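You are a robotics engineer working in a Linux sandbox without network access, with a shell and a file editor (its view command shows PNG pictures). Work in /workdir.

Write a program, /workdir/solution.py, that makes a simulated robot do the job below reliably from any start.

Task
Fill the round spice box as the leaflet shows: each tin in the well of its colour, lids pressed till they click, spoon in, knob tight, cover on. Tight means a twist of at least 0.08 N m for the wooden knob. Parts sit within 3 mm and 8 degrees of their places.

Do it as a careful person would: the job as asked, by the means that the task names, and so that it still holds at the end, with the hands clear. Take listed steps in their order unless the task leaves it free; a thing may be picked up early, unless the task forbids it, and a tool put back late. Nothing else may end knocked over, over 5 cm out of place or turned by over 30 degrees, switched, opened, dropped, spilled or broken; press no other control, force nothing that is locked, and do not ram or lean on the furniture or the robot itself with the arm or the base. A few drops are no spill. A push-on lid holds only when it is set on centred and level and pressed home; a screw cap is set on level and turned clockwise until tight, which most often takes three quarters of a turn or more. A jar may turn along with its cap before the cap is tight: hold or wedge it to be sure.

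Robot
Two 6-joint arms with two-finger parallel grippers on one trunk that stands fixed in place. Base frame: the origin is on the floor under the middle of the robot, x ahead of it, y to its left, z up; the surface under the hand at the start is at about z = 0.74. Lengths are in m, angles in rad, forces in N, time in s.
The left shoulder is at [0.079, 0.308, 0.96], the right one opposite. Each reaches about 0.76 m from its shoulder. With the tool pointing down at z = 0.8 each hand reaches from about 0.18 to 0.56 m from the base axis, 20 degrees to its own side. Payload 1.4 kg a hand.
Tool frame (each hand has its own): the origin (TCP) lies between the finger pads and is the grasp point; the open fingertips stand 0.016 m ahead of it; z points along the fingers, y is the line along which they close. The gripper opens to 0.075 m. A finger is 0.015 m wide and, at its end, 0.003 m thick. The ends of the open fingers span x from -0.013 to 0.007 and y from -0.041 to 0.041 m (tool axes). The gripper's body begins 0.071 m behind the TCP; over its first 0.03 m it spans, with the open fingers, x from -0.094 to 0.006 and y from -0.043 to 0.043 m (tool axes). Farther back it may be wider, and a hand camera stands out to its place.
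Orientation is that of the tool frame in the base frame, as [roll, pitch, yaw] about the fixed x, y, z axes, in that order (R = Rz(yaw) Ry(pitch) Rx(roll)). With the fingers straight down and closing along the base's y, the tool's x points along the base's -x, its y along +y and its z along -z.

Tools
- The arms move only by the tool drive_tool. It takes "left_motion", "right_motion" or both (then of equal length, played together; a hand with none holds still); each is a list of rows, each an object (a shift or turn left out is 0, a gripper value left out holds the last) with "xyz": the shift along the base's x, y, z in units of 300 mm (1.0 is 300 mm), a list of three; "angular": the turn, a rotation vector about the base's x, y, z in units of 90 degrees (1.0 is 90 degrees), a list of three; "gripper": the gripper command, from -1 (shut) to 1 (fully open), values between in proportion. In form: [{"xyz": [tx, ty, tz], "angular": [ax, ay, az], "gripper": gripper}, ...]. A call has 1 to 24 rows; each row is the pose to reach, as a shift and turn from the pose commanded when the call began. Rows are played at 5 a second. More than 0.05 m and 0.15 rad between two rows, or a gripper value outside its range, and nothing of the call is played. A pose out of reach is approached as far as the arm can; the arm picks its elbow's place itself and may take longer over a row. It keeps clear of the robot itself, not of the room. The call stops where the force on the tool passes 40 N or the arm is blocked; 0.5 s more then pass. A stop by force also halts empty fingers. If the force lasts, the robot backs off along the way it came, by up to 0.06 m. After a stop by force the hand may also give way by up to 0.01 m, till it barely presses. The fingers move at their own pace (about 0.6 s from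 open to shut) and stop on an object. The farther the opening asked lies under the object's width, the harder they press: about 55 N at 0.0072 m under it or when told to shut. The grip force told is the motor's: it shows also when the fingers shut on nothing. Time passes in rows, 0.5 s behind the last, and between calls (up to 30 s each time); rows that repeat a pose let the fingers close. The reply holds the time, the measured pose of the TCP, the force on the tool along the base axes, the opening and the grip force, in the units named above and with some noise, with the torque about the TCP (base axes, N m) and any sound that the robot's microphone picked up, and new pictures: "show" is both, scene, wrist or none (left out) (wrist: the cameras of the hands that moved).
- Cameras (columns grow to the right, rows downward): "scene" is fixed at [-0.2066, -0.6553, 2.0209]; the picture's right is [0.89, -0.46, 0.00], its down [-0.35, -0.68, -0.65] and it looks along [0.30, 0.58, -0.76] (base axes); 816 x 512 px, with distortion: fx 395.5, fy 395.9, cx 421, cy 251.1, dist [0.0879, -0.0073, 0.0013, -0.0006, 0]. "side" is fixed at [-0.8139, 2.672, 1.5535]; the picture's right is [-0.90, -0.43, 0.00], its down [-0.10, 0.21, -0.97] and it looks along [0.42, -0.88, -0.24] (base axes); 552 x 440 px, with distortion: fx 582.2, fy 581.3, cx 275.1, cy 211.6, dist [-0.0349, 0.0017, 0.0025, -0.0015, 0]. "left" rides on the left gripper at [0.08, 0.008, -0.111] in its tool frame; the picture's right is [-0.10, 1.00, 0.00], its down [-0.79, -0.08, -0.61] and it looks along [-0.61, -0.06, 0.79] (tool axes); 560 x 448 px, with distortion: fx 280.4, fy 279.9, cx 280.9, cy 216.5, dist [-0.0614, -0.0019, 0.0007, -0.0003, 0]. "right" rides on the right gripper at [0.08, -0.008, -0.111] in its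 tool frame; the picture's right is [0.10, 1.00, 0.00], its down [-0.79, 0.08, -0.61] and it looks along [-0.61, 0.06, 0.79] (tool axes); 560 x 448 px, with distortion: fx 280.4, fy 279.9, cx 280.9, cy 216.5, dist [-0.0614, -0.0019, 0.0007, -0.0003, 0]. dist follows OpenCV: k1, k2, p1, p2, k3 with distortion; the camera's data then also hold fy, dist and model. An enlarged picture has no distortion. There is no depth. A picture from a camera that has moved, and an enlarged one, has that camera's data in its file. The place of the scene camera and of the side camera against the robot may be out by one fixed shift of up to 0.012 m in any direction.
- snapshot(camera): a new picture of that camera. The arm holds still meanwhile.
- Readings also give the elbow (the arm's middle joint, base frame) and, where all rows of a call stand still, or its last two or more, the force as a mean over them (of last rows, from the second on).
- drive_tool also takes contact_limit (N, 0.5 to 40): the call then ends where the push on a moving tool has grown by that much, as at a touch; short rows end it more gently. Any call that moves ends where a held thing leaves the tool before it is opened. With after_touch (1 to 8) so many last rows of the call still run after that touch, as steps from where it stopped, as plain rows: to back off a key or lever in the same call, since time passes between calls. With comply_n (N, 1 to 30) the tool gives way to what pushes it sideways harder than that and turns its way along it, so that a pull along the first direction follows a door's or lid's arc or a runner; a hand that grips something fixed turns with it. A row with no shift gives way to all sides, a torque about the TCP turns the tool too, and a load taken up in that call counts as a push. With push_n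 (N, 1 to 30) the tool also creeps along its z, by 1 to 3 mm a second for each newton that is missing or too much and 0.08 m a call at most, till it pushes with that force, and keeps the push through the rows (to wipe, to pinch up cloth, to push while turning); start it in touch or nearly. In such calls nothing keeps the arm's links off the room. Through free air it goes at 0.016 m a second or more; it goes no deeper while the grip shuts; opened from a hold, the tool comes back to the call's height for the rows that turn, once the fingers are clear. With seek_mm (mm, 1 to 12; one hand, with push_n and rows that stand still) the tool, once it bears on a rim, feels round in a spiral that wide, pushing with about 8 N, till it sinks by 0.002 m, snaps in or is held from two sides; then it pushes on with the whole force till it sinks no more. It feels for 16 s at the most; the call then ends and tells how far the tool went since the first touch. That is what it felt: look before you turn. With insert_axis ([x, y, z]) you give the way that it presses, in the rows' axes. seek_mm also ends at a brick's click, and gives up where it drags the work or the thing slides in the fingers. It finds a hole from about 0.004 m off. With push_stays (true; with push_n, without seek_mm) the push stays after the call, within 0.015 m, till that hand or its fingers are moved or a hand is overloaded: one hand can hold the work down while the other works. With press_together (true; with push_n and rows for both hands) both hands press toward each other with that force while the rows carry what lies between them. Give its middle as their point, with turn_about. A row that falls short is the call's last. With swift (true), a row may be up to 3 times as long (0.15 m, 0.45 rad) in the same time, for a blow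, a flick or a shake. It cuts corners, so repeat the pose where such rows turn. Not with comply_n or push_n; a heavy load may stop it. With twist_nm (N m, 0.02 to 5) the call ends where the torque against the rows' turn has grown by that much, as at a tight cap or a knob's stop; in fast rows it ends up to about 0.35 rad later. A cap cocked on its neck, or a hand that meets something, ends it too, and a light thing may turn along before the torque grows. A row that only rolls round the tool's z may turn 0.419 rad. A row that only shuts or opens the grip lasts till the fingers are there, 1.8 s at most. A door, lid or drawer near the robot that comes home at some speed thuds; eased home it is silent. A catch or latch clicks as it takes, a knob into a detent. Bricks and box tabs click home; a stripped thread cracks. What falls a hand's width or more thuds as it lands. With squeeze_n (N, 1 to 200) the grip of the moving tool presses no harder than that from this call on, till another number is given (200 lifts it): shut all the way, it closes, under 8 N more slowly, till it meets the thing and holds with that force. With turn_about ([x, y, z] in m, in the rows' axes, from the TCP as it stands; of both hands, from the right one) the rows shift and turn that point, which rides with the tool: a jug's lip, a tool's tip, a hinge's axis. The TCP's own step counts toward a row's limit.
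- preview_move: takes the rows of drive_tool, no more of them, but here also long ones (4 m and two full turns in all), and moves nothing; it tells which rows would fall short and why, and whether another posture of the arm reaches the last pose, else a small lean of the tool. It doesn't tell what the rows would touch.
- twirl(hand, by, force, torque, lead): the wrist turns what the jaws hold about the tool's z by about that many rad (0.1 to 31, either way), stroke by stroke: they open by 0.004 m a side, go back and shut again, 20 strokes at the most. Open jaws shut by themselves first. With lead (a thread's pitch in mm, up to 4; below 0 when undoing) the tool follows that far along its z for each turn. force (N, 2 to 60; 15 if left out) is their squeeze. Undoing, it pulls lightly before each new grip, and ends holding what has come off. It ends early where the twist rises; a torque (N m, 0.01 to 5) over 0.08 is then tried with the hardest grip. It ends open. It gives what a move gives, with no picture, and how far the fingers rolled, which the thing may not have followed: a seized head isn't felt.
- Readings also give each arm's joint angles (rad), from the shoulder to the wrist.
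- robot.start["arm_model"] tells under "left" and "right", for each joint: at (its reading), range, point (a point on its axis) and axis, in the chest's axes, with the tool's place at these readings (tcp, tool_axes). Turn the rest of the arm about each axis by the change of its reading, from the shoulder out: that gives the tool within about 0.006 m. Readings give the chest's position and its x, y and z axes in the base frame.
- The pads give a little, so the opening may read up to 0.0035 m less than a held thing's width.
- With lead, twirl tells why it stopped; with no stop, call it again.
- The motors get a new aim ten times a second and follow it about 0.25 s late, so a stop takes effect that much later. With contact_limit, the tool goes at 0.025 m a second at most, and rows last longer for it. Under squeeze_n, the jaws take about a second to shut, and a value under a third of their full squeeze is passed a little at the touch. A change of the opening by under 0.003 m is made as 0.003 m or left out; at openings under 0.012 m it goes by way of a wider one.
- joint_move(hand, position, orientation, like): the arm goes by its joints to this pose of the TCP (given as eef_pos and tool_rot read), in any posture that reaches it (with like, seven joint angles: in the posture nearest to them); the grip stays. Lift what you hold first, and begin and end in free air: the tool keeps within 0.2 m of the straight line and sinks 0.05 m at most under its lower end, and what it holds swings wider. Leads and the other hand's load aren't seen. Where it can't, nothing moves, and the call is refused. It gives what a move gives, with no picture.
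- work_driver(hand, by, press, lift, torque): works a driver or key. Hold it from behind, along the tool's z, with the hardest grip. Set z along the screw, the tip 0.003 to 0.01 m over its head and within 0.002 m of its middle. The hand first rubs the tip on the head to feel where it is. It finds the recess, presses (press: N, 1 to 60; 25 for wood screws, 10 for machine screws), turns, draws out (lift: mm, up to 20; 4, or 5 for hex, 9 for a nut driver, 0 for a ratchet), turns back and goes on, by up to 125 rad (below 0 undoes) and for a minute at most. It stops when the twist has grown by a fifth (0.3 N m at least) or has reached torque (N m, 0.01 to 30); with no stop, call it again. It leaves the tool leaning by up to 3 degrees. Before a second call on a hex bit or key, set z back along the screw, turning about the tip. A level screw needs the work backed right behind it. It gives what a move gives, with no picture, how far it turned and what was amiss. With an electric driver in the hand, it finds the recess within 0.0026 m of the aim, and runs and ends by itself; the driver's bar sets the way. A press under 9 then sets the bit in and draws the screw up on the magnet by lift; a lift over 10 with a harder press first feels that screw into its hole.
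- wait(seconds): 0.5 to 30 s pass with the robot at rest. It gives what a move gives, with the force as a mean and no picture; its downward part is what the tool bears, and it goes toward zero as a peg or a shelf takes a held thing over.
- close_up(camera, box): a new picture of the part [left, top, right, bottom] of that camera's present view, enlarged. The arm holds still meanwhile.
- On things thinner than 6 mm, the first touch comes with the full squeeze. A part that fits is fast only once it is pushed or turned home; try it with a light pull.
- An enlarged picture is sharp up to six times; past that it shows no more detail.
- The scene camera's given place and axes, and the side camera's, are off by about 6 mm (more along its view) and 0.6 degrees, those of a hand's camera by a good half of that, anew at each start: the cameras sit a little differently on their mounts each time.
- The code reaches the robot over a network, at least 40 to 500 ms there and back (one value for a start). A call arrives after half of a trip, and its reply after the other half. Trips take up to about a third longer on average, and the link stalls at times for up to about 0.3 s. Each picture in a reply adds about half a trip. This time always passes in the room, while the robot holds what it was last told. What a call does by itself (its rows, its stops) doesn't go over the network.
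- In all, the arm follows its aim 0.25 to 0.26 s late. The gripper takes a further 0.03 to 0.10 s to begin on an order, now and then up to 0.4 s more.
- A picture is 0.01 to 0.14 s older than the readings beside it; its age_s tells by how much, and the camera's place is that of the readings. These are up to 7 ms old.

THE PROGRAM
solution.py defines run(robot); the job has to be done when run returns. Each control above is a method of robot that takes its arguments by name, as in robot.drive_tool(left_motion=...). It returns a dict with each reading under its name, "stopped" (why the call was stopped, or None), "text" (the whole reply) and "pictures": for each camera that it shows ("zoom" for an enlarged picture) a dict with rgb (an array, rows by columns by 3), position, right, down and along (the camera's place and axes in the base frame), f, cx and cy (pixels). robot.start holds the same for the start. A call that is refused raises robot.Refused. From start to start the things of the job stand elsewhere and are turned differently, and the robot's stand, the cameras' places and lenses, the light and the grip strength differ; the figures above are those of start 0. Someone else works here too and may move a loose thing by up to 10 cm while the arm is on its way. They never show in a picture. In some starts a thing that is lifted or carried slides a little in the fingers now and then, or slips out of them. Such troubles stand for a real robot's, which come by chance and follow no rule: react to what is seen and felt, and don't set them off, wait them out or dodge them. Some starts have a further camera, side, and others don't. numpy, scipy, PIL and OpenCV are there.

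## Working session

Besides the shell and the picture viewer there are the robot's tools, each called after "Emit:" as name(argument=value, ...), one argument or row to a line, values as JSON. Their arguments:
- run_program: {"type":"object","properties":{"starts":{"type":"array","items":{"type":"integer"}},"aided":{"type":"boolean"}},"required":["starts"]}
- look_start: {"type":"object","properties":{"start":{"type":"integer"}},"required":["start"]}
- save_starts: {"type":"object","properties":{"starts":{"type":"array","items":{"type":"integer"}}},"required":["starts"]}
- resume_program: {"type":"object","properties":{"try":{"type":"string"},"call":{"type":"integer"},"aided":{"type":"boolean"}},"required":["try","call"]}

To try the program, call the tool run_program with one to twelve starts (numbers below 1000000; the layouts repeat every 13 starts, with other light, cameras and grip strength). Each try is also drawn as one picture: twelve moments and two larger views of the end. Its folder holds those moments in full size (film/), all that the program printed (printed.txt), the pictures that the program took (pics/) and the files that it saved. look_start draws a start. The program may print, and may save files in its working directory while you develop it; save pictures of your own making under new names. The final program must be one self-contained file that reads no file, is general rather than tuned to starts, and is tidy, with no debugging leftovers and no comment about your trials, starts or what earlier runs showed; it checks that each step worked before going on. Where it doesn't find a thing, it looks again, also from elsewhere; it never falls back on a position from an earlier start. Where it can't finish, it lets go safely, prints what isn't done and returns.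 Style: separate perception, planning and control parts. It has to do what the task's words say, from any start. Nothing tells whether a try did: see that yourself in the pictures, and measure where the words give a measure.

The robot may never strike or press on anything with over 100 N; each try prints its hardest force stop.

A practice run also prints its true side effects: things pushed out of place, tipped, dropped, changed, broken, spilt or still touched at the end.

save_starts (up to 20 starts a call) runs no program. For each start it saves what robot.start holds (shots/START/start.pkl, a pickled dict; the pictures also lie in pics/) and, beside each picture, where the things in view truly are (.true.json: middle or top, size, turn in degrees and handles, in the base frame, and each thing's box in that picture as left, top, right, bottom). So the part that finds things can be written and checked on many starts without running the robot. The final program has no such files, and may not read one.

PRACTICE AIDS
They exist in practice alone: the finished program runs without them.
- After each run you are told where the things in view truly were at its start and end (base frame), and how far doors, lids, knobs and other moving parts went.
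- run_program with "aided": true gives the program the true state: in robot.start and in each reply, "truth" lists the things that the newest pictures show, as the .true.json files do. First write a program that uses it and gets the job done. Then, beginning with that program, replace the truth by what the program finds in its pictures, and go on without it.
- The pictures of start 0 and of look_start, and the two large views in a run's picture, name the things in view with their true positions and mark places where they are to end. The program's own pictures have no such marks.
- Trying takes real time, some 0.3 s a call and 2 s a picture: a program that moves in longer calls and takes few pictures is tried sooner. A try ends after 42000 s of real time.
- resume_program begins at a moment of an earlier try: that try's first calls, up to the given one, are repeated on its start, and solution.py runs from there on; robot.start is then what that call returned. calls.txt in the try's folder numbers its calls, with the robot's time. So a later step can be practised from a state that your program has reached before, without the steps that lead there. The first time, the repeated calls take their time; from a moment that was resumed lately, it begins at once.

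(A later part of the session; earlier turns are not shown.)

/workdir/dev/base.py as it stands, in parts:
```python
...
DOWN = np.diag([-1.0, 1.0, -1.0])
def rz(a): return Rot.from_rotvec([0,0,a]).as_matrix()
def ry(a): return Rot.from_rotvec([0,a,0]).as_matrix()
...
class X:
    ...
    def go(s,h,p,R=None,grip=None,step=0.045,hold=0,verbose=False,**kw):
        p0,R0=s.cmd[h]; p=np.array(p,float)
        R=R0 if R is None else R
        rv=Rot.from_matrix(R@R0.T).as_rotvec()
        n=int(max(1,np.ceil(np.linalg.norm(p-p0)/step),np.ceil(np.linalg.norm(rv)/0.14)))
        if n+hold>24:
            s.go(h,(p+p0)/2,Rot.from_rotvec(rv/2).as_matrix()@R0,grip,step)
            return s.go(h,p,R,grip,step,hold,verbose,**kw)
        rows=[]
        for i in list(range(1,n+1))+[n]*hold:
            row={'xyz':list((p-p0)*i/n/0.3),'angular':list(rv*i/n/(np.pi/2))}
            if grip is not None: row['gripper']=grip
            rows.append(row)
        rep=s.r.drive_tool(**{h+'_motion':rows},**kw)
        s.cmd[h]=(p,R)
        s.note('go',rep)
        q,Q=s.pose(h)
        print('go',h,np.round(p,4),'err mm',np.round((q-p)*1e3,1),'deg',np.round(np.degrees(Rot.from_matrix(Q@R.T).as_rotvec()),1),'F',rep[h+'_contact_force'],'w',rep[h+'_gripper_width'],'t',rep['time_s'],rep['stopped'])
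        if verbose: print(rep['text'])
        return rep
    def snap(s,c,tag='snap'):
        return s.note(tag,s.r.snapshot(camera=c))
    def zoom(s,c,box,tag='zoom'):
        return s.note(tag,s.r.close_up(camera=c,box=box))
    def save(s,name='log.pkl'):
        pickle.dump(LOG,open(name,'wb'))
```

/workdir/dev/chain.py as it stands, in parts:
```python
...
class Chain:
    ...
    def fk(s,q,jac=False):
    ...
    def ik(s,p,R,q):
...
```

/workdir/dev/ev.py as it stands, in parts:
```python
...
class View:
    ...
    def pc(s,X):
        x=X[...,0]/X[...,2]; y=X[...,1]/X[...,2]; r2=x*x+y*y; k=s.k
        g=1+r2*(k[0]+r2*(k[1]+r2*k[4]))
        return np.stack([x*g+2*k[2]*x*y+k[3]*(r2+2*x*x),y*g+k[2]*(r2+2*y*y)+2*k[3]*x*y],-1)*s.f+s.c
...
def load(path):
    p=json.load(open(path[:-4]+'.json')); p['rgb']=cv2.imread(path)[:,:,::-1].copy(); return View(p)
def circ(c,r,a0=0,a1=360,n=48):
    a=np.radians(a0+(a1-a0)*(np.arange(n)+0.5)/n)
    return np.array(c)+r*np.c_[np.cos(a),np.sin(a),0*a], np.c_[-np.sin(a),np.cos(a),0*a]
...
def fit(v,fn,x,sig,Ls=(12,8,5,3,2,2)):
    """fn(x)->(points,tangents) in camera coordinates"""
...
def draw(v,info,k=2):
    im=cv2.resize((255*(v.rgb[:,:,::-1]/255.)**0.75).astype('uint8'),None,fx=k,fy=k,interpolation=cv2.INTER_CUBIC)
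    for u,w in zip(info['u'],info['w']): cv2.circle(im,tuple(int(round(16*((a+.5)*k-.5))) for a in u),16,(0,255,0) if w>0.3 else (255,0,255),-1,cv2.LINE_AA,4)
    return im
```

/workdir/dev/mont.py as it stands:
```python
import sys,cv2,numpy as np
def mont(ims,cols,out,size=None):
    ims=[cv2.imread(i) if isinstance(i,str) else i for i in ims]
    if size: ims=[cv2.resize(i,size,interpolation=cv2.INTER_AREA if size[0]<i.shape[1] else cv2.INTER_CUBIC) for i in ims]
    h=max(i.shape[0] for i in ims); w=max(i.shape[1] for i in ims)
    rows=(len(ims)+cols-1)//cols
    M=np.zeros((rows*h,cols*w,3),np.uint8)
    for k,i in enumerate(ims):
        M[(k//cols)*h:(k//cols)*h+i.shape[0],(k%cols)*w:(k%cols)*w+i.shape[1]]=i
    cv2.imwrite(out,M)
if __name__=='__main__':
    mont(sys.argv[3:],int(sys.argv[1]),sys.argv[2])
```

View /workdir/v/a.png

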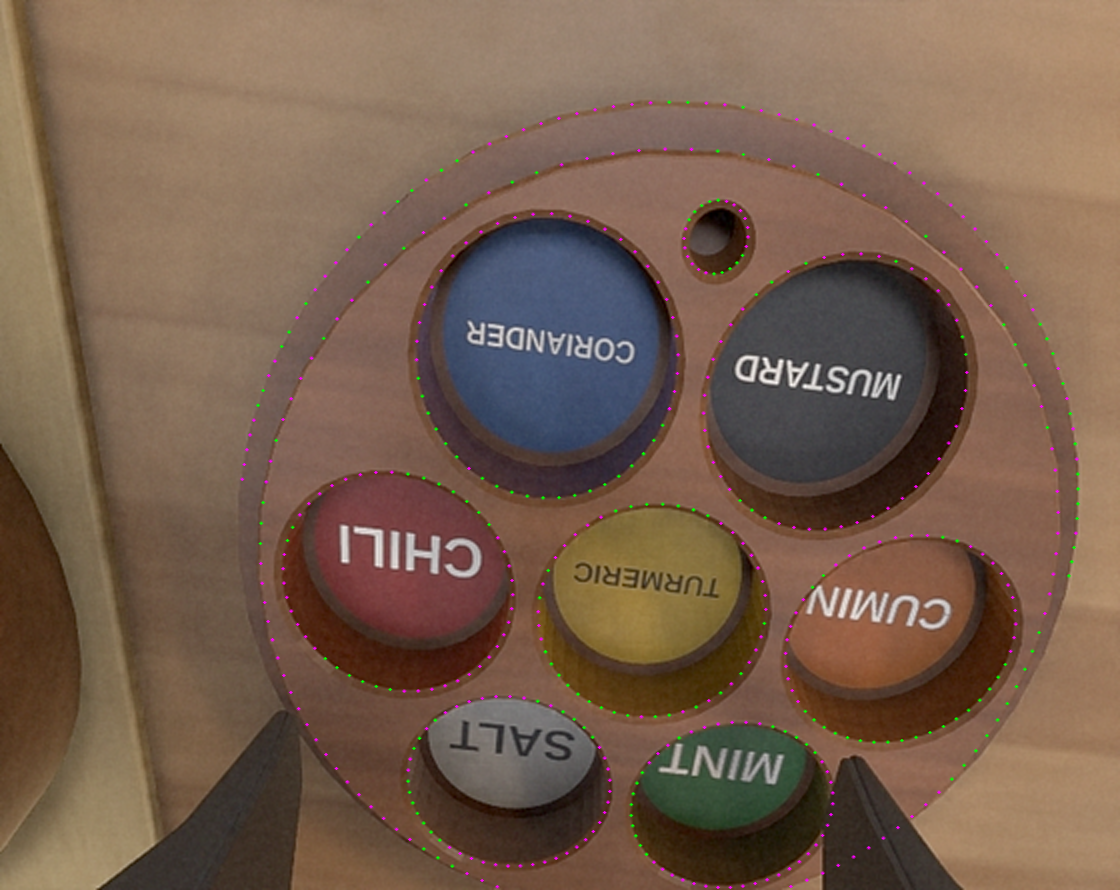

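```bash
cd /workdir; cat > dev/boxfit.py <<'EOF'
import sys; sys.path.insert(0,'dev')
from ev import *
from chain import *
import pickle
np.set_printoptions(precision=4,suppress=True,linewidth=200)
WC=np.array([[0.058*np.cos(a),0.058*np.sin(a),0] for a in np.radians(30+60*np.arange(6))]+[[0,0,0]])
def boxmodel(R0,cam,g=None):
    # origin: centre of the plane of the wells' inner edges
    def fn(x):
        R=Rot.from_rotvec(x[3:6]).as_matrix()@R0; rw,rl,zl,hx,hr=x[6:11] if g is None else g
        cs=[circ(c,rw,n=40) for c in WC]+[circ([hx,0,0],hr,n=16)]
        for c in WC:
            a=np.degrees(np.arctan2(*(c-cam)[[1,0]])); cs.append(circ(c+[0,0,zl],rl,a-55,a+55,14))
        return np.vstack([c[0] for c in cs])@R.T+x[:3],np.vstack([c[1] for c in cs])@R.T
    return fn
def coarse(v,fn,x,rng=40):
    P,T=fn(x); u=v.pc(P); t=v.pc(P+1e-4*T)-u; t/=np.linalg.norm(t,axis=1)[:,None]; n=np.c_[t[:,1],-t[:,0]]
    im=cv2.GaussianBlur(v.img,(0,0),1.2); gx=cv2.Sobel(im,-1,1,0)/8; gy=cv2.Sobel(im,-1,0,1)/8
    pad=lambda a:np.pad(a,((400,400),(400,400),(0,0))); gx=pad(gx);gy=pad(gy); S=0
    for (a,b),(p,q) in zip(np.round(u).astype(int)+400,n):
        if rng<a<gx.shape[1]-rng-1 and rng<b<gx.shape[0]-rng-1:
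            sl=np.s_[b-rng:b+rng+1,a-rng:a+rng+1]; S=S+np.minimum(np.linalg.norm(gx[sl]*p+gy[sl]*q,axis=2),4)
    j,i=np.unravel_index(S.argmax(),S.shape); d=np.array([(i-rng)/v.f[0],(j-rng)/v.f[1],0])*x[2]
    x=x.copy(); x[:3]+=d; return x
def boxfit(v,c,yaw,g=None):
    R0=v.R.T@Rot.from_rotvec([0,0,yaw]).as_matrix(); t0=v.R.T@(np.array(c)-v.o); cam=-R0.T@t0
    fn=boxmodel(R0,cam,g); x=np.r_[t0,0,0,0]; sig=[.02]*3+[.1]*3
    if g is None: x=np.r_[x,0.0258,0.0235,-0.021,-0.0755,0.0057]; sig+=[.001]*5
    x=coarse(v,fn,x); x,i=fit(v,fn,x,sig,(8,6,5,4,3,2,2,2))
    return x,Rot.from_rotvec(x[3:6]).as_matrix()@R0,i
if __name__=='__main__':
    L=pickle.load(open('runs/005_start0/log.pkl','rb')); G=[];Wt=[]
    for tag,r,cmd in L:
        if tag=='pose':
            v=View(list(r['pictures'].values())[0]); x,R,i=boxfit(v,[0.454,-0.008,0.769],0)
            G.append(np.r_[x[6:],i['inl'],i['rms']])
    G=np.array(G); print(np.median(G,0),np.percentile(G,[25,75],axis=0))
    cv2.imwrite('v/a.png',draw(v,i))
EOF
python3 dev/boxfit.py
```

```text
[ 0.0256  0.0228 -0.0215 -0.0754  0.005   0.8452  0.1504] [[ 0.0255  0.0227 -0.0217 -0.0755  0.0048  0.8217  0.1442]
 [ 0.0259  0.023  -0.0213 -0.0753  0.0051  0.8661  0.1613]]
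```

```bash
cd /workdir; cat > dev/plant.py <<'EOF'
from boxfit import *
st=pickle.load(open('shots/0/start.pkl','rb'))
L=pickle.load(open('runs/005_start0/log.pkl','rb'))
C={h:Chain(st,h) for h in('left','right')}; D=[]
for tag,r,cmd in L:
    if tag=='go': last=r; continue
    h=list(r['pictures'])[0]; v=View(r['pictures'][h])
    x,R,i=boxfit(v,[0.454,-0.008,0.769],0,(0.0257,0.0228,-0.0215,-0.0754,0.005))
    Rc=R.T; oc=np.array([0.454,-0.008,0.7685])-R.T@x[:3]
    p=np.array(last[h+'_eef_pos']); Rt=Rot.from_euler('xyz',last[h+'_tool_rot']).as_matrix()
    q=np.array(last[h+'_joint angles'])[J]; qc,_=C[h].ik(*cmd[h],q); qr,_=C[h].ik(p,Rt,q)
    dR=Rc@v.R.T; pt=oc+dR@(p-v.o); qt,_=C[h].ik(pt,dR@Rt,q)
    D.append(dict(tag=tag,h=h,q=q,qc=qc,qr=qr,qt=qt,p=p,pt=pt,Rt=Rt,dR=dR,inl=i['inl'],oc=oc,Rc=Rc,vo=v.o,vR=v.R,F=last[h+'_contact_force']))
pickle.dump(D,open('dev/plant.pkl','wb'))
np.set_printoptions(precision=2,suppress=True,linewidth=200)
q0=D[19]['qc']
for j in range(6):
    E=[d for d in D if d['tag']=='step%d'%j]
    print('joint',j,'cmd ',np.degrees([d['qc'][j]-q0[j] for d in E]))
    print('        read',np.degrees([d['qr'][j]-q0[j] for d in E]))
    print('        t-r ',np.degrees([d['qt'][j]-d['qr'][j] for d in E]))
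for d in D:
    if d['tag'] in('pose','wait'): print(d['h'][0],'%.2f'%d['inl'],'q',d['q'],'c-r',np.degrees(d['qc']-d['qr']),'t-r',np.degrees(d['qt']-d['qr']),'mm',np.round((d['pt']-d['p'])*1e3))
EOF
cd /workdir; PYTHONPATH=dev python3 dev/plant.py
```

```text
Traceback (most recent call last):
  File "/workdir/dev/plant.py", line 1, in <module>
    from boxfit import *
  File "/workdir/dev/boxfit.py", line 2, in <module>
    from ev import *
  File "/workdir/dev/ev.py", line 1, in <module>
    import numpy as np,cv2,json
ModuleNotFoundError: No module named 'cv2'
```

```bash
cd /workdir; echo $PYTHONPATH; python3 dev/plant.py
```

```text
joint 0 cmd  [ 0.25  0.5   0.75  1.    1.25  1.5   1.25  1.    0.75  0.5   0.25  0.   -0.25 -0.5  -0.75 -1.   -0.75 -0.5  -0.25  0.  ]
        read [-2.57 -2.35 -2.1  -1.89 -1.67 -1.33 -1.4  -1.53 -1.65 -1.92 -2.12 -2.32 -2.69 -2.99 -3.29 -3.46 -3.42 -3.28 -3.14 -3.04]
        t-r  [-0.06 -0.01 -0.08 -0.16 -0.08 -0.12 -0.03  0.17  0.27  0.3   0.29  0.28  0.24  0.3   0.32  0.32  0.22  0.16  0.   -0.02]
joint 1 cmd  [ 0.5  1.   1.5  2.   2.5  3.   2.5  2.   1.5  1.   0.5 -0.  -0.5 -1.  -1.5 -2.  -1.5 -1.  -0.5 -0. ]
        read [-19.61 -18.9  -18.3  -17.72 -17.1  -16.2  -16.16 -16.14 -16.19 -16.16 -16.18 -17.03 -17.75 -18.   -18.47 -18.94 -19.02 -18.94 -18.99 -19.03]
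        t-r  [1.29 1.27 1.38 1.35 1.43 1.44 1.36 1.41 1.45 1.43 1.45 1.39 1.46 1.44 1.56 1.47 1.46 1.39 1.4  1.38]
joint 2 cmd  [ 0.5  1.   1.5  2.   2.5  3.   2.5  2.   1.5  1.   0.5  0.  -0.5 -1.  -1.5 -2.  -1.5 -1.  -0.5 -0. ]
        read [35.2  35.13 35.15 35.07 35.22 35.4  35.39 35.29 35.38 35.29 35.45 35.28 35.34 35.03 34.97 34.74 34.7  34.85 34.93 34.74]
        t-r  [-1.81 -1.97 -1.82 -1.72 -2.04 -1.84 -1.93 -1.93 -1.99 -1.81 -1.85 -1.68 -2.1  -1.63 -1.64 -1.59 -1.87 -1.8  -1.97 -1.76]
joint 3 cmd  [ 0.75  1.5   2.25  3.    3.26  3.26  3.26  3.    2.25  1.5   0.75  0.   -0.75 -1.5  -2.25 -3.   -2.25 -1.5  -0.75  0.  ]
        read [-16.26 -15.59 -14.88 -14.02 -13.43 -12.5  -12.23 -12.44 -13.43 -13.93 -15.11 -15.74 -16.39 -17.03 -18.06 -18.69 -18.71 -18.64 -17.28 -17.01]
        t-r  [0.6  0.76 0.76 0.84 0.61 0.85 0.86 0.85 0.95 1.21 1.16 1.1  1.12 1.1  1.43 1.2  1.21 1.14 1.04 0.98]
joint 4 cmd  [ 0.75  1.5   2.25  3.    3.75  4.5   3.75  3.    2.25  1.5   0.75  0.   -0.75 -1.5  -2.25 -3.   -2.25 -1.5  -0.75  0.  ]
        read [-0.09  0.61  1.12  1.87  2.61  3.42  3.47  3.42  2.79  2.1   1.07  0.49 -0.09 -1.12 -1.69 -2.61 -2.73 -2.21 -1.58 -1.01]
        t-r  [0.75 0.81 0.7  0.72 0.57 0.53 0.81 0.91 1.   0.9  1.   0.95 1.03 1.02 1.03 1.04 0.93 0.7  0.67 0.68]
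joint 5 cmd  [ 0.75  1.5   2.25  3.    3.75  4.5   3.75  3.    2.25  1.5   0.75 -0.   -0.75 -1.5  -2.25 -3.   -2.25 -1.5  -0.75 -0.  ]
        read [-2.3  -1.9  -1.27 -0.61  0.21  0.83  0.99  0.76  0.16 -0.63 -1.33 -1.9  -2.69 -3.45 -4.15 -4.94 -4.98 -4.83 -4.3  -3.6 ]
        t-r  [-0.42 -0.58 -0.63 -0.54 -0.76 -0.59 -0.52 -0.42 -0.38 -0.26 -0.39 -0.2  -0.28 -0.23 -0.27 -0.34 -0.42 -0.5  -0.49 -0.51]
r 0.80 q [ 0.59  0.8   1.14  1.19  1.56 -0.02] c-r [  2.88  18.66 -35.01  16.57   0.61   3.43] t-r [ 0.02  1.24 -1.54  0.91  0.86 -0.44] mm [ 3. -1. -2.]
r 0.80 q [ 0.59  0.8   1.14  1.19  1.56 -0.02] c-r [  2.88  18.66 -35.01  16.57   0.61   3.43] t-r [-0.02  1.21 -1.49  0.86  0.79 -0.48] mm [ 3. -1. -2.]
r 0.79 q [ 0.59  0.8   1.14  1.19  1.56 -0.02] c-r [  2.88  18.66 -35.01  16.57   0.61   3.43] t-r [ 0.02  1.14 -1.34  0.74  0.85 -0.4 ] mm [ 3. -1. -2.]
r 0.85 q [ 0.6   0.63  1.45  0.96  1.54 -0.7 ] c-r [  2.94  10.39 -19.58   7.76   0.09   1.95] t-r [ 0.34  1.01 -1.01  0.64  1.19 -0.08] mm [ 2. -0. -2.]
r 0.88 q [0.79 0.42 1.76 0.73 1.91 1.06] c-r [  1.91   9.51 -16.23   7.55   1.09   3.1 ] t-r [-0.27  0.68 -0.59  0.34  0.47 -1.01] mm [ 3. -3. -2.]
r 0.86 q [ 0.42  0.41  1.59  0.97  1.35 -0.39] c-r [  4.22  10.48 -15.56   5.28   0.27   3.06] t-r [ 0.53  0.75 -0.91  0.47  1.19 -0.03] mm [ 2.  1. -1.]
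r 0.81 q [ 0.56  0.78  1.16  1.17  1.48 -0.4 ] c-r [  2.92  18.34 -33.35  15.79   1.21   2.62] t-r [ 0.37  1.34 -1.85  0.96  0.79 -0.36] mm [ 2.  2. -2.]
r 0.73 q [0.55 0.8  1.12 1.18 1.55 0.66] c-r [  2.51  19.71 -34.82  17.01   0.54   3.95] t-r [ 0.27  1.22 -1.69  1.09  0.81 -0.56] mm [ 1. -0. -2.]
r 0.86 q [ 0.55  0.51  1.69  0.71  1.5  -0.17] c-r [  3.31   8.59 -15.67   5.32   0.25   2.13] t-r [ 0.24  1.11 -1.29  1.04  1.18 -0.19] mm [ 2. -1. -2.]
r 0.76 q [0.48 0.81 1.16 1.15 1.46 0.69] c-r [  2.97  17.86 -32.03  15.18  -0.79   4.15] t-r [ 0.2   1.21 -1.7   1.01  0.98 -0.68] mm [ 2. -1. -2.]
r 0.82 q [0.72 0.37 1.83 0.64 1.78 0.32] c-r [  2.45   9.36 -15.09   5.31   1.58   1.7 ] t-r [-0.18  0.82 -0.76  0.56  0.6  -0.56] mm [ 3. -2. -2.]
r 0.81 q [0.66 0.13 2.07 0.54 1.68 0.31] c-r [  3.07   9.01 -12.14   2.19   0.57   2.48] t-r [ 0.08  0.61 -0.51  0.67  0.84 -0.64] mm [ 1. -2. -1.]
r 0.85 q [ 0.54  0.51  1.46  1.03  1.49 -0.56] c-r [  3.25  12.53 -19.46   7.84   0.06   2.52] t-r [ 0.48  0.7  -0.68  0.26  1.08  0.06] mm [ 1.  1. -1.]
r 0.81 q [0.52 0.56 1.33 1.16 1.48 0.67] c-r [  3.05  12.41 -21.02   8.91  -0.46   4.59] t-r [ 0.19  1.26 -1.51  1.02  0.88 -0.77] mm [ 2. -1. -3.]
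r 0.77 q [0.47 0.59 1.28 1.22 1.41 0.83] c-r [  3.46  14.25 -23.29   9.5   -0.63   4.68] t-r [-0.31  1.32 -1.49  0.96  0.39 -1.35] mm [ 3. -3. -3.]
r 0.84 q [ 0.51  0.24  1.9   0.7   1.46 -0.03] c-r [  4.33   8.14 -11.64   1.71   1.66   2.91] t-r [ 0.08  0.86 -0.85  0.68  1.04  0.03] mm [ 2. -2. -2.]
r 0.88 q [0.64 0.51 1.41 1.1  1.64 0.49] c-r [  2.71  14.1  -22.41   9.94   0.79   3.72] t-r [-0.19  1.14 -1.43  0.8   0.6  -0.89] mm [ 4. -2. -1.]
r 0.73 q [ 0.39  0.35  1.94  0.52  1.24 -0.58] c-r [  4.54   6.71 -10.71   1.12   0.74   3.55] t-r [ 0.51  0.73 -0.82  0.58  1.29 -0.03] mm [ 1.  0. -2.]
r 0.88 q [0.52 0.44 1.67 0.79 1.47 0.21] c-r [  3.79  11.13 -16.71   6.58   1.65   4.47] t-r [-0.07  0.93 -1.15  0.77  0.77 -0.67] mm [ 3. -2. -1.]
r 0.90 q [0.69 0.44 1.68 0.78 1.76 0.8 ] c-r [  2.47  11.61 -17.27   7.73   1.34   3.57] t-r [-0.26  0.75 -0.8   0.58  0.51 -0.86] mm [ 3. -3. -2.]
r 0.86 q [ 0.61  0.59  1.45  0.95  1.57 -0.59] c-r [  2.64  13.42 -21.68   9.5    0.04   1.87] t-r [ 0.46  1.14 -1.5   0.96  1.06 -0.17] mm [ 2.  1. -1.]
r 0.84 q [ 0.54  0.77  1.25  1.04  1.46 -0.18] c-r [  2.82  16.04 -27.97  12.9   -0.28   3.92] t-r [ 0.32  1.24 -1.79  1.12  1.02 -0.61] mm [ 2.  0. -2.]
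r 0.82 q [0.63 0.39 1.61 0.96 1.61 0.24] c-r [  2.95  10.44 -16.48   5.52   1.36   3.94] t-r [-0.17  0.93 -0.97  0.75  0.59 -0.68] mm [ 3. -2. -2.]
r 0.84 q [ 0.52  0.33  1.78  0.79  1.47 -0.59] c-r [  3.59   8.33 -12.98   2.93   0.66   2.77] t-r [ 0.54  0.76 -0.8   0.65  1.25 -0.06] mm [ 1.  0. -1.]
r 0.83 q [ 0.53  0.45  1.48  1.05  1.48 -0.81] c-r [  3.82  12.09 -18.64   7.32   1.47   2.62] t-r [ 0.24  0.85 -0.9   0.36  0.88  0.02] mm [ 2.  0. -1.]
l 0.86 q [ 0.66  0.4   1.76  0.64  1.58 -0.26] c-r [ 0.61 -0.49 -1.2  -0.43 -0.3  -0.96] t-r [-0.87 -0.66  0.84  0.72 -0.9   1.32] mm [-4.  6. -0.]
l 0.88 q [0.74 0.5  1.58 0.75 1.74 0.81] c-r [ 0.62  2.02 -2.6   1.5   0.49  0.93] t-r [-0.72 -0.39  0.41  0.86 -1.06  1.17] mm [-2.  4.  0.]
l 0.87 q [0.77 0.42 1.68 0.72 1.75 0.59] c-r [ 0.64 -0.14 -1.12  0.28  0.59 -1.07] t-r [-0.66 -0.44  0.6   0.78 -0.99  1.61] mm [-3.  4. -1.]
l 0.75 q [0.61 0.85 0.98 1.18 1.51 0.15] c-r [ 0.33  3.1  -4.52  2.95 -0.66 -0.75] t-r [-0.59 -0.35  0.32  0.62 -0.72  1.64] mm [-2.  3.  2.]
l 0.81 q [0.79 0.47 1.74 0.56 1.79 0.22] c-r [ 0.5  -0.19 -1.24 -0.3   1.08  0.51] t-r [-0.69 -0.55  0.87  0.7  -1.2   1.19] mm [-4.  5. -2.]
l 0.76 q [ 0.76  0.85  0.96  1.23  1.7  -0.82] c-r [ 0.04  3.08 -4.23  2.52 -0.09 -1.05] t-r [-0.43 -0.19  0.63  0.18 -0.7   1.78] mm [-3.  3. -2.]
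l 0.85 q [0.74 0.72 1.3  0.92 1.74 0.47] c-r [ 0.21 -0.44 -1.5   0.53  0.79  1.  ] t-r [-0.48 -0.32  0.66  0.71 -1.08  1.24] mm [-4.  3. -1.]
l 0.83 q [0.9  0.66 1.37 0.94 1.97 1.02] c-r [ 0.26 -0.26 -1.82  1.98  0.62  1.04] t-r [-0.51  0.16  0.19  0.95 -1.05  1.62] mm [-3.  4. -3.]
l 0.85 q [0.74 0.83 1.15 1.01 1.84 0.77] c-r [ 0.55  3.16 -5.53  3.39 -0.91 -1.27] t-r [-0.8  -0.3   0.59  0.62 -0.94  1.69] mm [-1.  5. -1.]
l 0.86 q [ 0.68  0.26  1.99  0.4   1.6  -0.07] c-r [-0.12 -0.17 -0.57 -0.26 -0.68 -1.24] t-r [-0.62 -0.97  1.15  0.54 -0.95  1.13] mm [-6.  5. -1.]
l 0.75 q [ 0.7   0.84  0.83  1.38  1.64 -0.59] c-r [ 0.62  2.81 -3.96  2.54  0.57 -1.07] t-r [-0.71 -0.23  0.58  0.12 -0.86  1.9 ] mm [-2.  4. -1.]
l 0.76 q [0.63 0.95 0.76 1.4  1.54 0.74] c-r [ 0.03  0.73 -4.07  1.95 -0.68  0.97] t-r [-0.31  0.5  -0.68  1.1  -0.64  1.75] mm [-1.  1. -0.]
l 0.82 q [0.64 0.73 1.24 1.   1.55 0.02] c-r [ 0.87 -0.68 -1.27  0.32  0.08 -1.13] t-r [-0.86 -0.45  0.82  0.48 -0.8   1.63] mm [-3.  6. -0.]
l 0.82 q [0.63 0.73 1.22 1.06 1.55 0.81] c-r [ 0.14 -0.26 -2.99  1.8  -0.13  0.87] t-r [-0.52  0.06 -0.12  1.04 -1.    1.33] mm [-2.  2.  1.]
l 0.85 q [0.71 0.71 1.33 0.91 1.74 1.07] c-r [ 0.47  0.31 -2.07  0.82  0.77  0.94] t-r [-0.68 -0.05  0.05  1.19 -1.26  1.29] mm [-2.  4.  0.]
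l 0.85 q [0.71 0.47 1.59 0.79 1.66 0.56] c-r [ 0.15  0.08 -1.46  0.38 -0.4  -1.22] t-r [-0.44 -0.42  0.6   0.8  -0.85  1.57] mm [-4.  3. -0.]
l 0.90 q [0.67 0.52 1.53 0.79 1.61 0.46] c-r [ 0.12  2.53 -3.15  1.7  -0.59 -0.89] t-r [-0.4  -0.59  0.65  0.7  -0.6   1.55] mm [-4.  3.  1.]
l 0.81 q [0.61 0.28 1.96 0.44 1.49 0.05] c-r [ 0.29 -0.55 -0.52 -0.34 -0.35 -1.  ] t-r [-0.57 -0.94  1.04  0.66 -0.78  1.29] mm [-6.  5.  0.]
l 0.78 q [0.63 0.76 1.12 1.09 1.56 0.6 ] c-r [ 0.76  2.81 -3.95  2.55  0.53  1.17] t-r [-0.98 -0.23  0.23  0.74 -1.16  1.24] mm [-0.  5.  1.]
l 0.74 q [ 0.69  0.94  0.77  1.36  1.6  -0.85] c-r [ 0.83  1.93 -3.22  2.15  0.68 -1.  ] t-r [-0.72 -1.07  2.31 -0.98 -0.68  2.11] mm [-2.  5. -2.]
l 0.81 q [0.68 0.42 1.83 0.47 1.62 0.27] c-r [ 0.5  -0.39 -1.17  0.12  0.78  0.9 ] t-r [-0.82 -0.75  0.97  0.76 -1.08  0.95] mm [-4.  6. -0.]
l 0.76 q [0.65 0.97 0.84 1.23 1.63 0.68] c-r [-0.09  3.09 -4.78  3.05 -0.54  0.8 ] t-r [-0.54  0.1  -0.4   1.01 -0.95  1.33] mm [-1.  2.  1.]
```

```bash
cd /workdir; cat > dev/cal.py <<'EOF'
from boxfit import *
from scipy.optimize import least_squares
st=pickle.load(open('shots/0/start.pkl','rb'))
L=pickle.load(open('runs/005_start0/log.pkl','rb'))
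for k in(0,1): print([l for l in L[k][1]['text'].split('\n') if not l.startswith(('left','chest'))], L[k][1]['stopped'])
D=pickle.load(open('dev/plant.pkl','rb'))
np.set_printoptions(precision=2,suppress=True,linewidth=200)
for h in('right','left'):
    C=Chain(st,h); E=[d for d in D if d['h']==h]
    sg=np.zeros(6); prev=E[0]['q']; pl=prev.copy()
    for d in E:
        pl=np.clip(pl,d['q']-np.radians(.2),d['q']+np.radians(.2)); d['sg']=(d['q']-pl)/np.radians(.2)
    E=[d for k,d in enumerate(E) if d['tag']=='pose' or k%6==0][1:]
    def pred(x,d):
        p,R,Jm=C.fk(d['q'],True)
        # readings are a little noisy: camera mount in the tool frame from the joints
        g=np.array([0,Jm[2,1],Jm[2,2],Jm[2,3],Jm[2,4],0])
        p2,R2=C.fk(d['q']+x[:6]+x[12:18]*d['sg']+x[18:24]*g)
        dR=R2@Rot.from_rotvec(x[9:12]).as_matrix()@R.T
        return p2+R2@(R.T@(d['vo']-p)+x[6:9]),dR@d['vR']
    def res(x,mask):
        out=[]
        for d in E:
            o,Rc=pred(x,d); t=d['Rc'].T@(np.array([0.454,-0.008,0.7685])-d['oc'])
            out+=list((o+Rc@t-[0.454,-0.008,0.7685])/0.0005)+list(Rot.from_matrix(Rc@d['Rc'].T).as_rotvec()/0.003)
        return np.r_[out,x/mask]
    for name,m in(('off',[.03]*6+[.003]*3+[.006]*3+[1e-7]*12),('+play',[.03]*6+[.003]*3+[.006]*3+[.005]*6+[1e-7]*6),('+sag',[.03]*6+[.003]*3+[.006]*3+[.005]*6+[.05]*6)):
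        s=least_squares(res,np.zeros(24),args=(np.array(m),),x_scale=np.array(m)); r=s.fun[:-24].reshape(-1,6); x=s.x
        print(h,name,'mm',r[:,:3].std(0)*.5,'deg',np.degrees(r[:,3:].std(0)*.003),'off',np.degrees(x[:6]),'cam',x[6:9]*1e3,np.degrees(x[9:12]),'play',np.degrees(x[12:18]),'sag',np.degrees(x[18:24]))
EOF
python3 dev/cal.py; python3 - <<'EOF'
import cv2,numpy as np,sys
sys.path.insert(0,'dev'); from mont import mont
mont([cv2.resize(cv2.imread(f'shots/{s}/pics/000_{h}.png')[150:230,170:400],None,fx=1.8,fy=1.8,interpolation=cv2.INTER_CUBIC) for h in('left','right') for s in (0,1,2,3,4,5,6,7)],4,'v/a.png')
EOF
```

```text
['time_s: 1.8', 'right_eef_pos: [0.4041, -0.0624, 0.962]', 'right_tool_rot: [3.121, 0.014, -3.124]', 'right_contact_force: [-8.3, -4.7, -3.5]', 'right_moment: [0.13, -0.02, 0.04]', 'right_gripper_width: 0.0749', 'right_gripper_force: 0.1', 'right_joint angles: [0.546, 0.768, 0.0, 0.831, 1.52, 1.56, 0.529]', 'right_elbow: [0.2339, -0.194, 1.1499]', 'right hand out of reach, approached as far as the arm can: row 5 (row 5: joint 4 at its end (1 is at the shoulder); short by 0.009 m and 0.0 rad)', "right joints allow a turn about the tool's z of: [1.396, -0.175]"] None
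['time_s: 3.7', 'right_eef_pos: [0.401, -0.0657, 0.8791]', 'right_tool_rot: [3.131, 0.005, -2.581]', 'right_contact_force: [-1.0, -0.7, 2.3]', 'right_moment: [-0.01, 0.11, -0.07]', 'right_gripper_width: 0.0749', 'right_gripper_force: 0.1', 'right_joint angles: [0.595, 0.78, 0.0, 1.143, 1.213, 1.56, 0.033]', 'right_elbow: [0.2299, -0.1849, 1.1481]', "right joints allow a turn about the tool's z of: [2.094, -2.094]"] None
right off mm [0.8  0.9  0.55] deg [0.15 0.12 0.2 ] off [ 0.06  0.19  0.37 -0.4   0.67 -0.45] cam [-3.24 -0.22 -1.39] [0.17 0.44 0.  ] play [-0. -0.  0. -0.  0. -0.] sag [-0.  0. -0. -0.  0.  0.]
right +play mm [0.54 0.57 0.39] deg [0.1  0.1  0.12] off [ 0.11  0.51 -0.02 -0.14  0.74 -0.47] cam [-2.6  -0.16 -1.79] [ 0.15  0.27 -0.03] play [-0.14 -0.05 -0.01 -0.08 -0.09 -0.14] sag [-0.  0. -0. -0. -0.  0.]
right +sag mm [0.51 0.58 0.38] deg [0.1  0.1  0.12] off [ 0.11  0.53 -0.39  0.07  0.74 -0.47] cam [-2.3  -0.14 -1.13] [ 0.14  0.26 -0.03] play [-0.14 -0.04 -0.02 -0.09 -0.08 -0.14] sag [ 0.   -0.04 -0.66 -0.71 -0.66  0.  ]
left off mm [0.8  0.91 0.81] deg [0.12 0.16 0.31] off [-0.88 -0.11  1.35 -0.67 -1.32  1.15] cam [ 0.19 -1.5  -5.26] [-0.43  0.12 -0.03] play [-0. -0.  0. -0.  0. -0.] sag [-0. -0.  0.  0.  0.  0.]
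left +play mm [0.64 0.83 0.8 ] deg [0.11 0.13 0.22] off [-0.87  0.1   1.04 -0.46 -1.29  1.16] cam [ 0.51 -1.15 -5.41] [-0.37  0.04 -0.04] play [-0.09 -0.    0.05 -0.01 -0.04 -0.17] sag [-0. -0.  0.  0.  0.  0.]
left +sag mm [0.6  0.83 0.64] deg [0.11 0.12 0.22] off [-0.86 -0.68  2.17 -0.55 -1.29  1.17] cam [ 0.26 -1.26 -4.8 ] [-0.39  0.1  -0.03] play [-0.09 -0.03  0.04 -0.03 -0.05 -0.17] sag [ 0.   -1.36  3.62 -2.47  0.12  0.  ]
```

View /workdir/v/a.png

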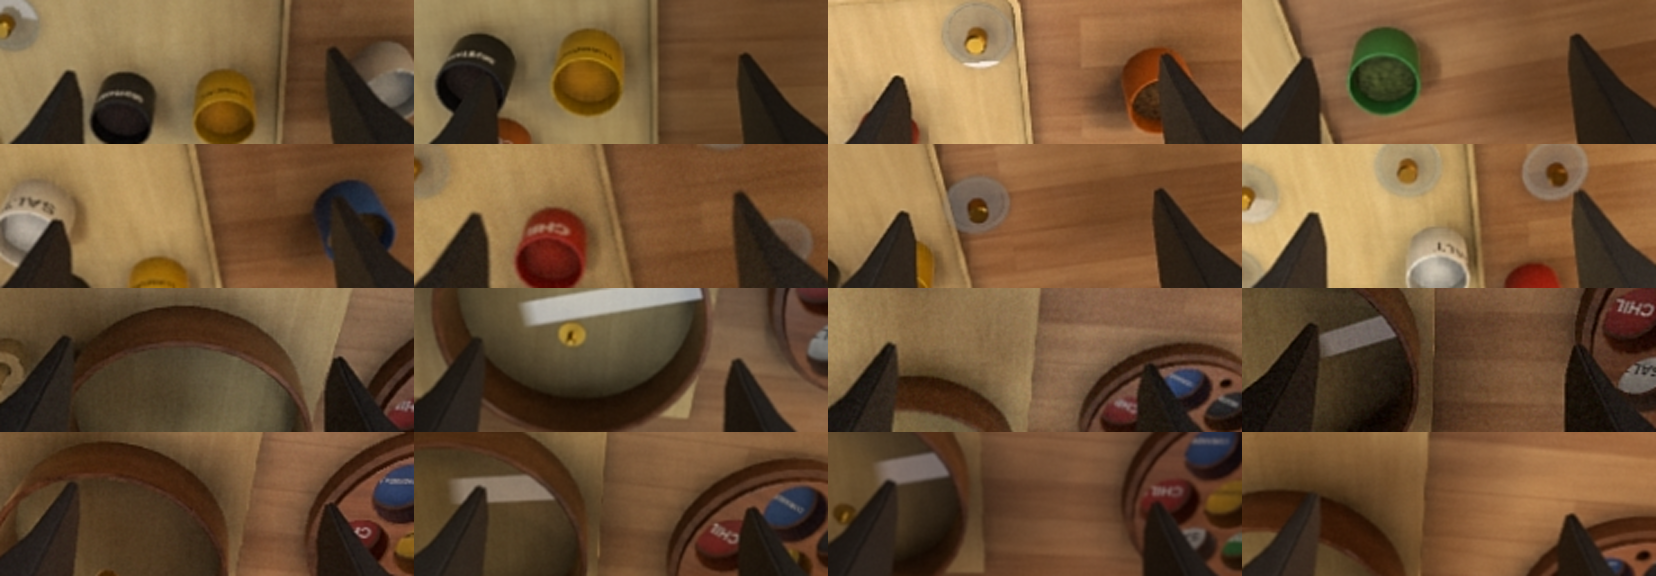

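```bash
cd /workdir; cat dev/base.py dev/chain.py > solution.py; cat >> solution.py <<'EOF'
def run(robot):
    x=X(robot)
    x.go('left',[0.36,0.33,0.90],DOWN)
    x.go('left',[0.30,0.33,0.83],ry(0.3)@DOWN)
    for g in (1,0.5,0,-0.5,-1):
        x.go('left',x.cmd['left'][0],grip=g,hold=3); x.snap('left','own'); x.zoom('left',[185,130,385,290],'ownz')
    x.go('left',[0.36,0.30,0.92],DOWN,grip=0.4)
    x.go('left',[0.37,0.10,0.90],DOWN,grip=0.4)
    R=rz(1.2)@ry(-0.75)@DOWN
    x.go('right',np.array([0.33,-0.25,0.95])-R@np.array([0.08,0,-0.111]),R)
    for a in (-0.3,-1.1,-1.87,0.5):
        x.go('left',[0.37,0.10,0.90],rz(a)@DOWN,hold=2); x.snap('right','cross'); x.zoom('right',[190,90,400,258],'crossz')
    x.save()
EOF
sed -i "s/^        print('go',h/        if verbose or 'reach' in rep['text']: print('go',h/" solution.py
```

```text
(no output)
```

Emit:
run_program(
  starts=[0],
)

```text
start 0: the program ran to its end; ended at 33 s after 32 calls; force stops 0; side effects: none; picture: runs/006_start0/film.png
truly, at the start (base frame, m): round spice box middle [0.454, -0.008, 0.755], turned -90.0 degrees; turmeric tin middle [0.458, 0.417, 0.765], turned -90.0 degrees; chili tin middle [0.293, 0.616, 0.761], turned -34.0 degrees; salt tin middle [0.438, 0.545, 0.761], turned 90.0 degrees; mint tin middle [0.264, -0.064, 0.761], turned -48.0 degrees; cumin tin middle [0.636, 0.578, 0.761], turned 43.0 degrees; mustard tin middle [0.458, 0.335, 0.765], turned -90.0 degrees; coriander tin middle [0.63, 0.299, 0.761], turned 61.0 degrees; spice spoon middle [0.439, -0.38, 0.777], turned -90.0 degrees; glazed box cover middle [0.479, -0.245, 0.779], turned -90.0 degrees; clear lid middle [0.557, 0.422, 0.755], turned -6.0 degrees; clear lid middle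 [0.381, 0.143, 0.751], turned 83.0 degrees; clear lid middle [0.381, 0.252, 0.755], turned 54.0 degrees; clear lid middle [0.539, 0.273, 0.755], turned 6.0 degrees; clear lid middle [0.286, 0.241, 0.755], turned -2.0 degrees; clear lid middle [0.37, -0.532, 0.751], turned 69.0 degrees
truly, at the end (base frame, m): round spice box middle [0.454, -0.008, 0.755], turned -90.0 degrees; turmeric tin middle [0.458, 0.417, 0.765], turned -90.0 degrees; chili tin middle [0.293, 0.616, 0.761], turned -34.0 degrees; salt tin middle [0.438, 0.545, 0.761], turned 90.0 degrees; mint tin middle [0.264, -0.064, 0.761], turned -48.0 degrees; cumin tin middle [0.636, 0.578, 0.761], turned 43.0 degrees; mustard tin middle [0.458, 0.335, 0.765], turned -90.0 degrees; coriander tin middle [0.63, 0.299, 0.761], turned 61.0 degrees; spice spoon middle [0.439, -0.38, 0.777], turned -90.0 degrees; glazed box cover middle [0.479, -0.245, 0.779], turned -90.0 degrees; clear lid middle [0.557, 0.422, 0.755], turned -6.0 degrees; clear lid middle [0.381, 0.143, 0.751], turned 83.0 degrees; clear lid middle [0.381, 0.252, 0.755], turned 54.0 degrees; clear lid middle [0.539, 0.273, 0.755], turned 6.0 degrees; clear lid middle [0.286, 0.241, 0.755], turned -2.0 degrees; clear lid middle [0.37, -0.532, 0.751], turned 69.0 degrees
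```

```bash
cd /workdir; python3 - <<'EOF'
import sys,pickle,cv2,numpy as np; sys.path.insert(0,'dev')
from mont import mont
L=pickle.load(open('runs/006_start0/log.pkl','rb'))
g=lambda r,k=0.55:(255*(list(r['pictures'].values())[0]['rgb'][:,:,::-1]/255.)**k).astype('uint8')
o=[g(r) for t,r,c in L if t=='own']; oz=[g(r) for t,r,c in L if t=='ownz']
mont([o[0],o[2],o[4],oz[0],oz[2],oz[4]],3,'v/a.png')
c=[g(r) for t,r,c in L if t=='cross']; cz=[g(r) for t,r,c in L if t=='crossz']
mont(c[:3]+cz[:3],3,'v/b.png')
print([r['left_gripper_width'] for t,r,c in L if t=='go'])
EOF
```

```text
[0.0749, 0.0749, 0.0749, 0.0562, 0.0382, 0.0191, 0.0, 0.0526, 0.0526, 0.0526, 0.0526, 0.0526, 0.0526, 0.0526]
```

View /workdir/v/a.png

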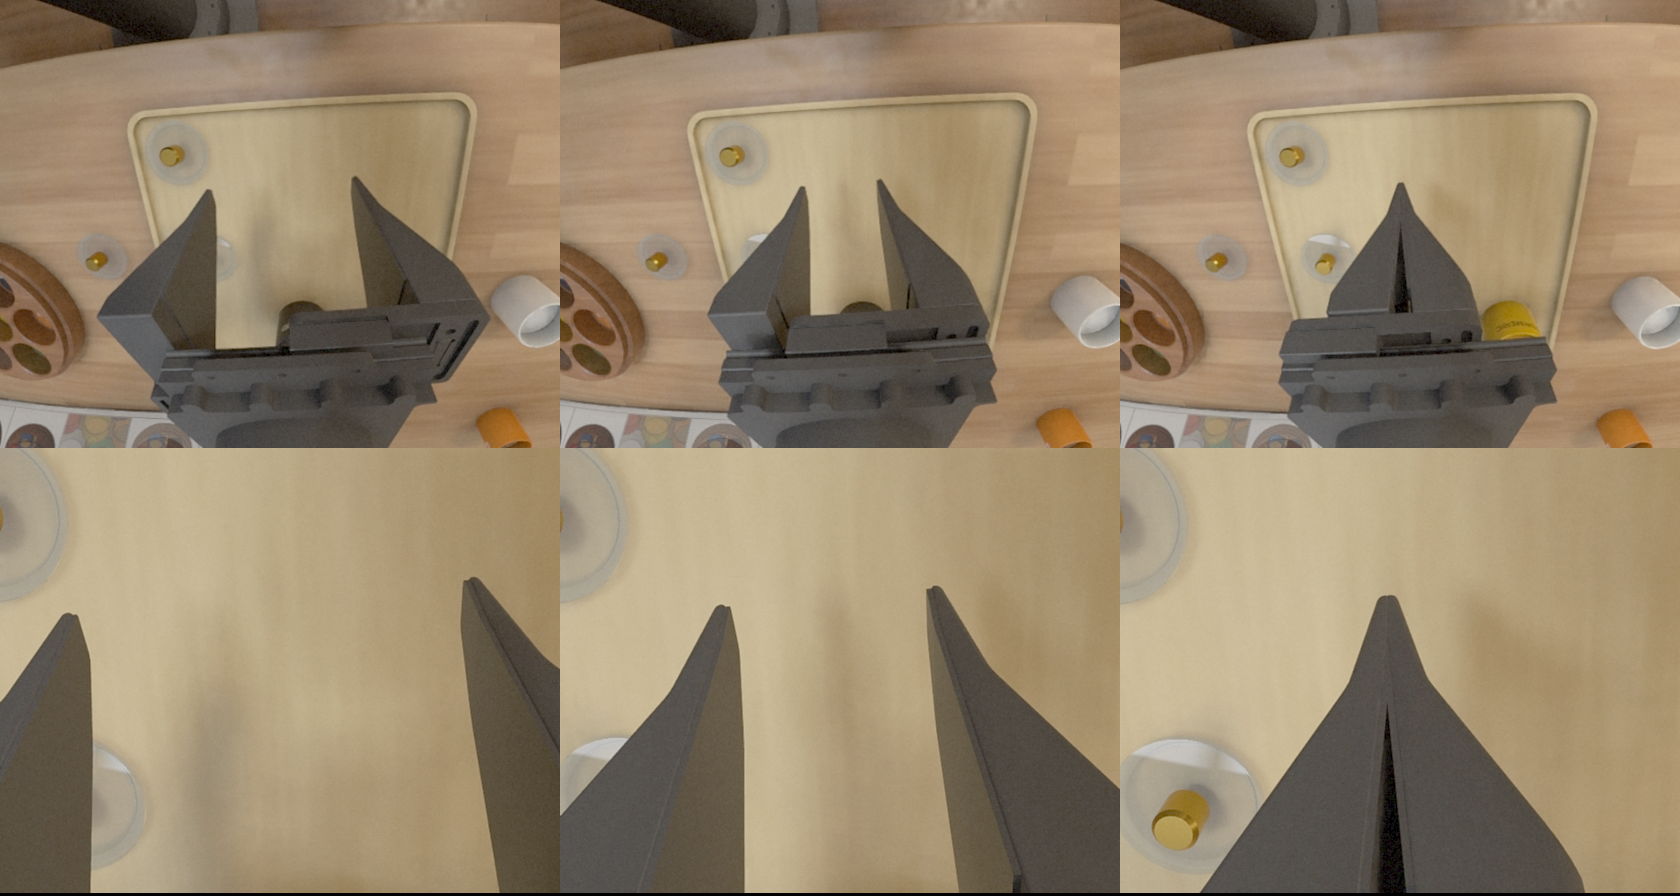

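View /workdir/v/b.png

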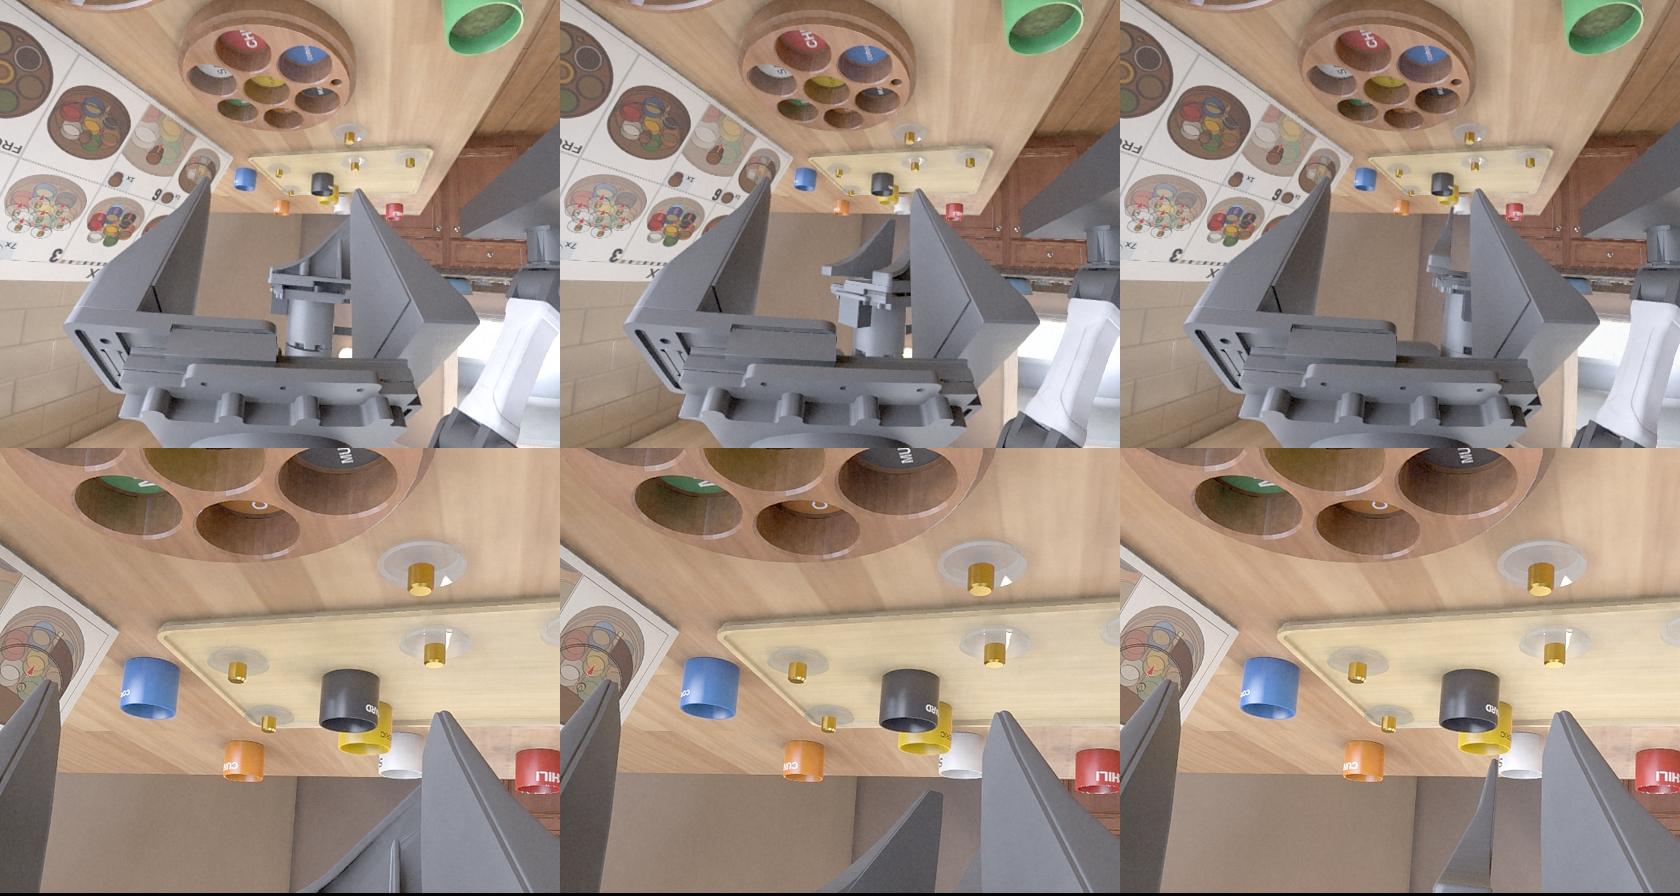

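```bash
cd /workdir; cat dev/base.py dev/chain.py > solution.py; cat >> solution.py <<'EOF'
def run(robot):
    x=X(robot)
    x.go('left',[0.36,0.30,0.92],DOWN,grip=0.4)
    x.go('left',[0.37,0.10,0.88],DOWN,grip=0.4)
    R=rz(1.2)@ry(-1.3)@DOWN
    x.go('right',np.array([0.33,-0.25,0.90])-R@np.array([0.08,0,-0.111]),R)
    for a in (-0.15,-1.0,-1.72):
        x.go('left',[0.37,0.10,0.88],rz(a)@DOWN,hold=2); r=x.snap('right','cross')
        p=r['pictures']['right']; d=np.array([0.37,0.1,0.93])-p['position']; u=p['cx']+280*(d@p['right'])/(d@p['along']); v=p['cy']+280*(d@p['down'])/(d@p['along'])
        x.zoom('right',[u-100,max(0,v-80),u+100,max(0,v-80)+160],'crossz')
    x.save()
EOF
sed -i "s/^        print('go',h/        if verbose or 'reach' in rep['text']: print('go',h/" solution.py
```

```text
(no output)
```

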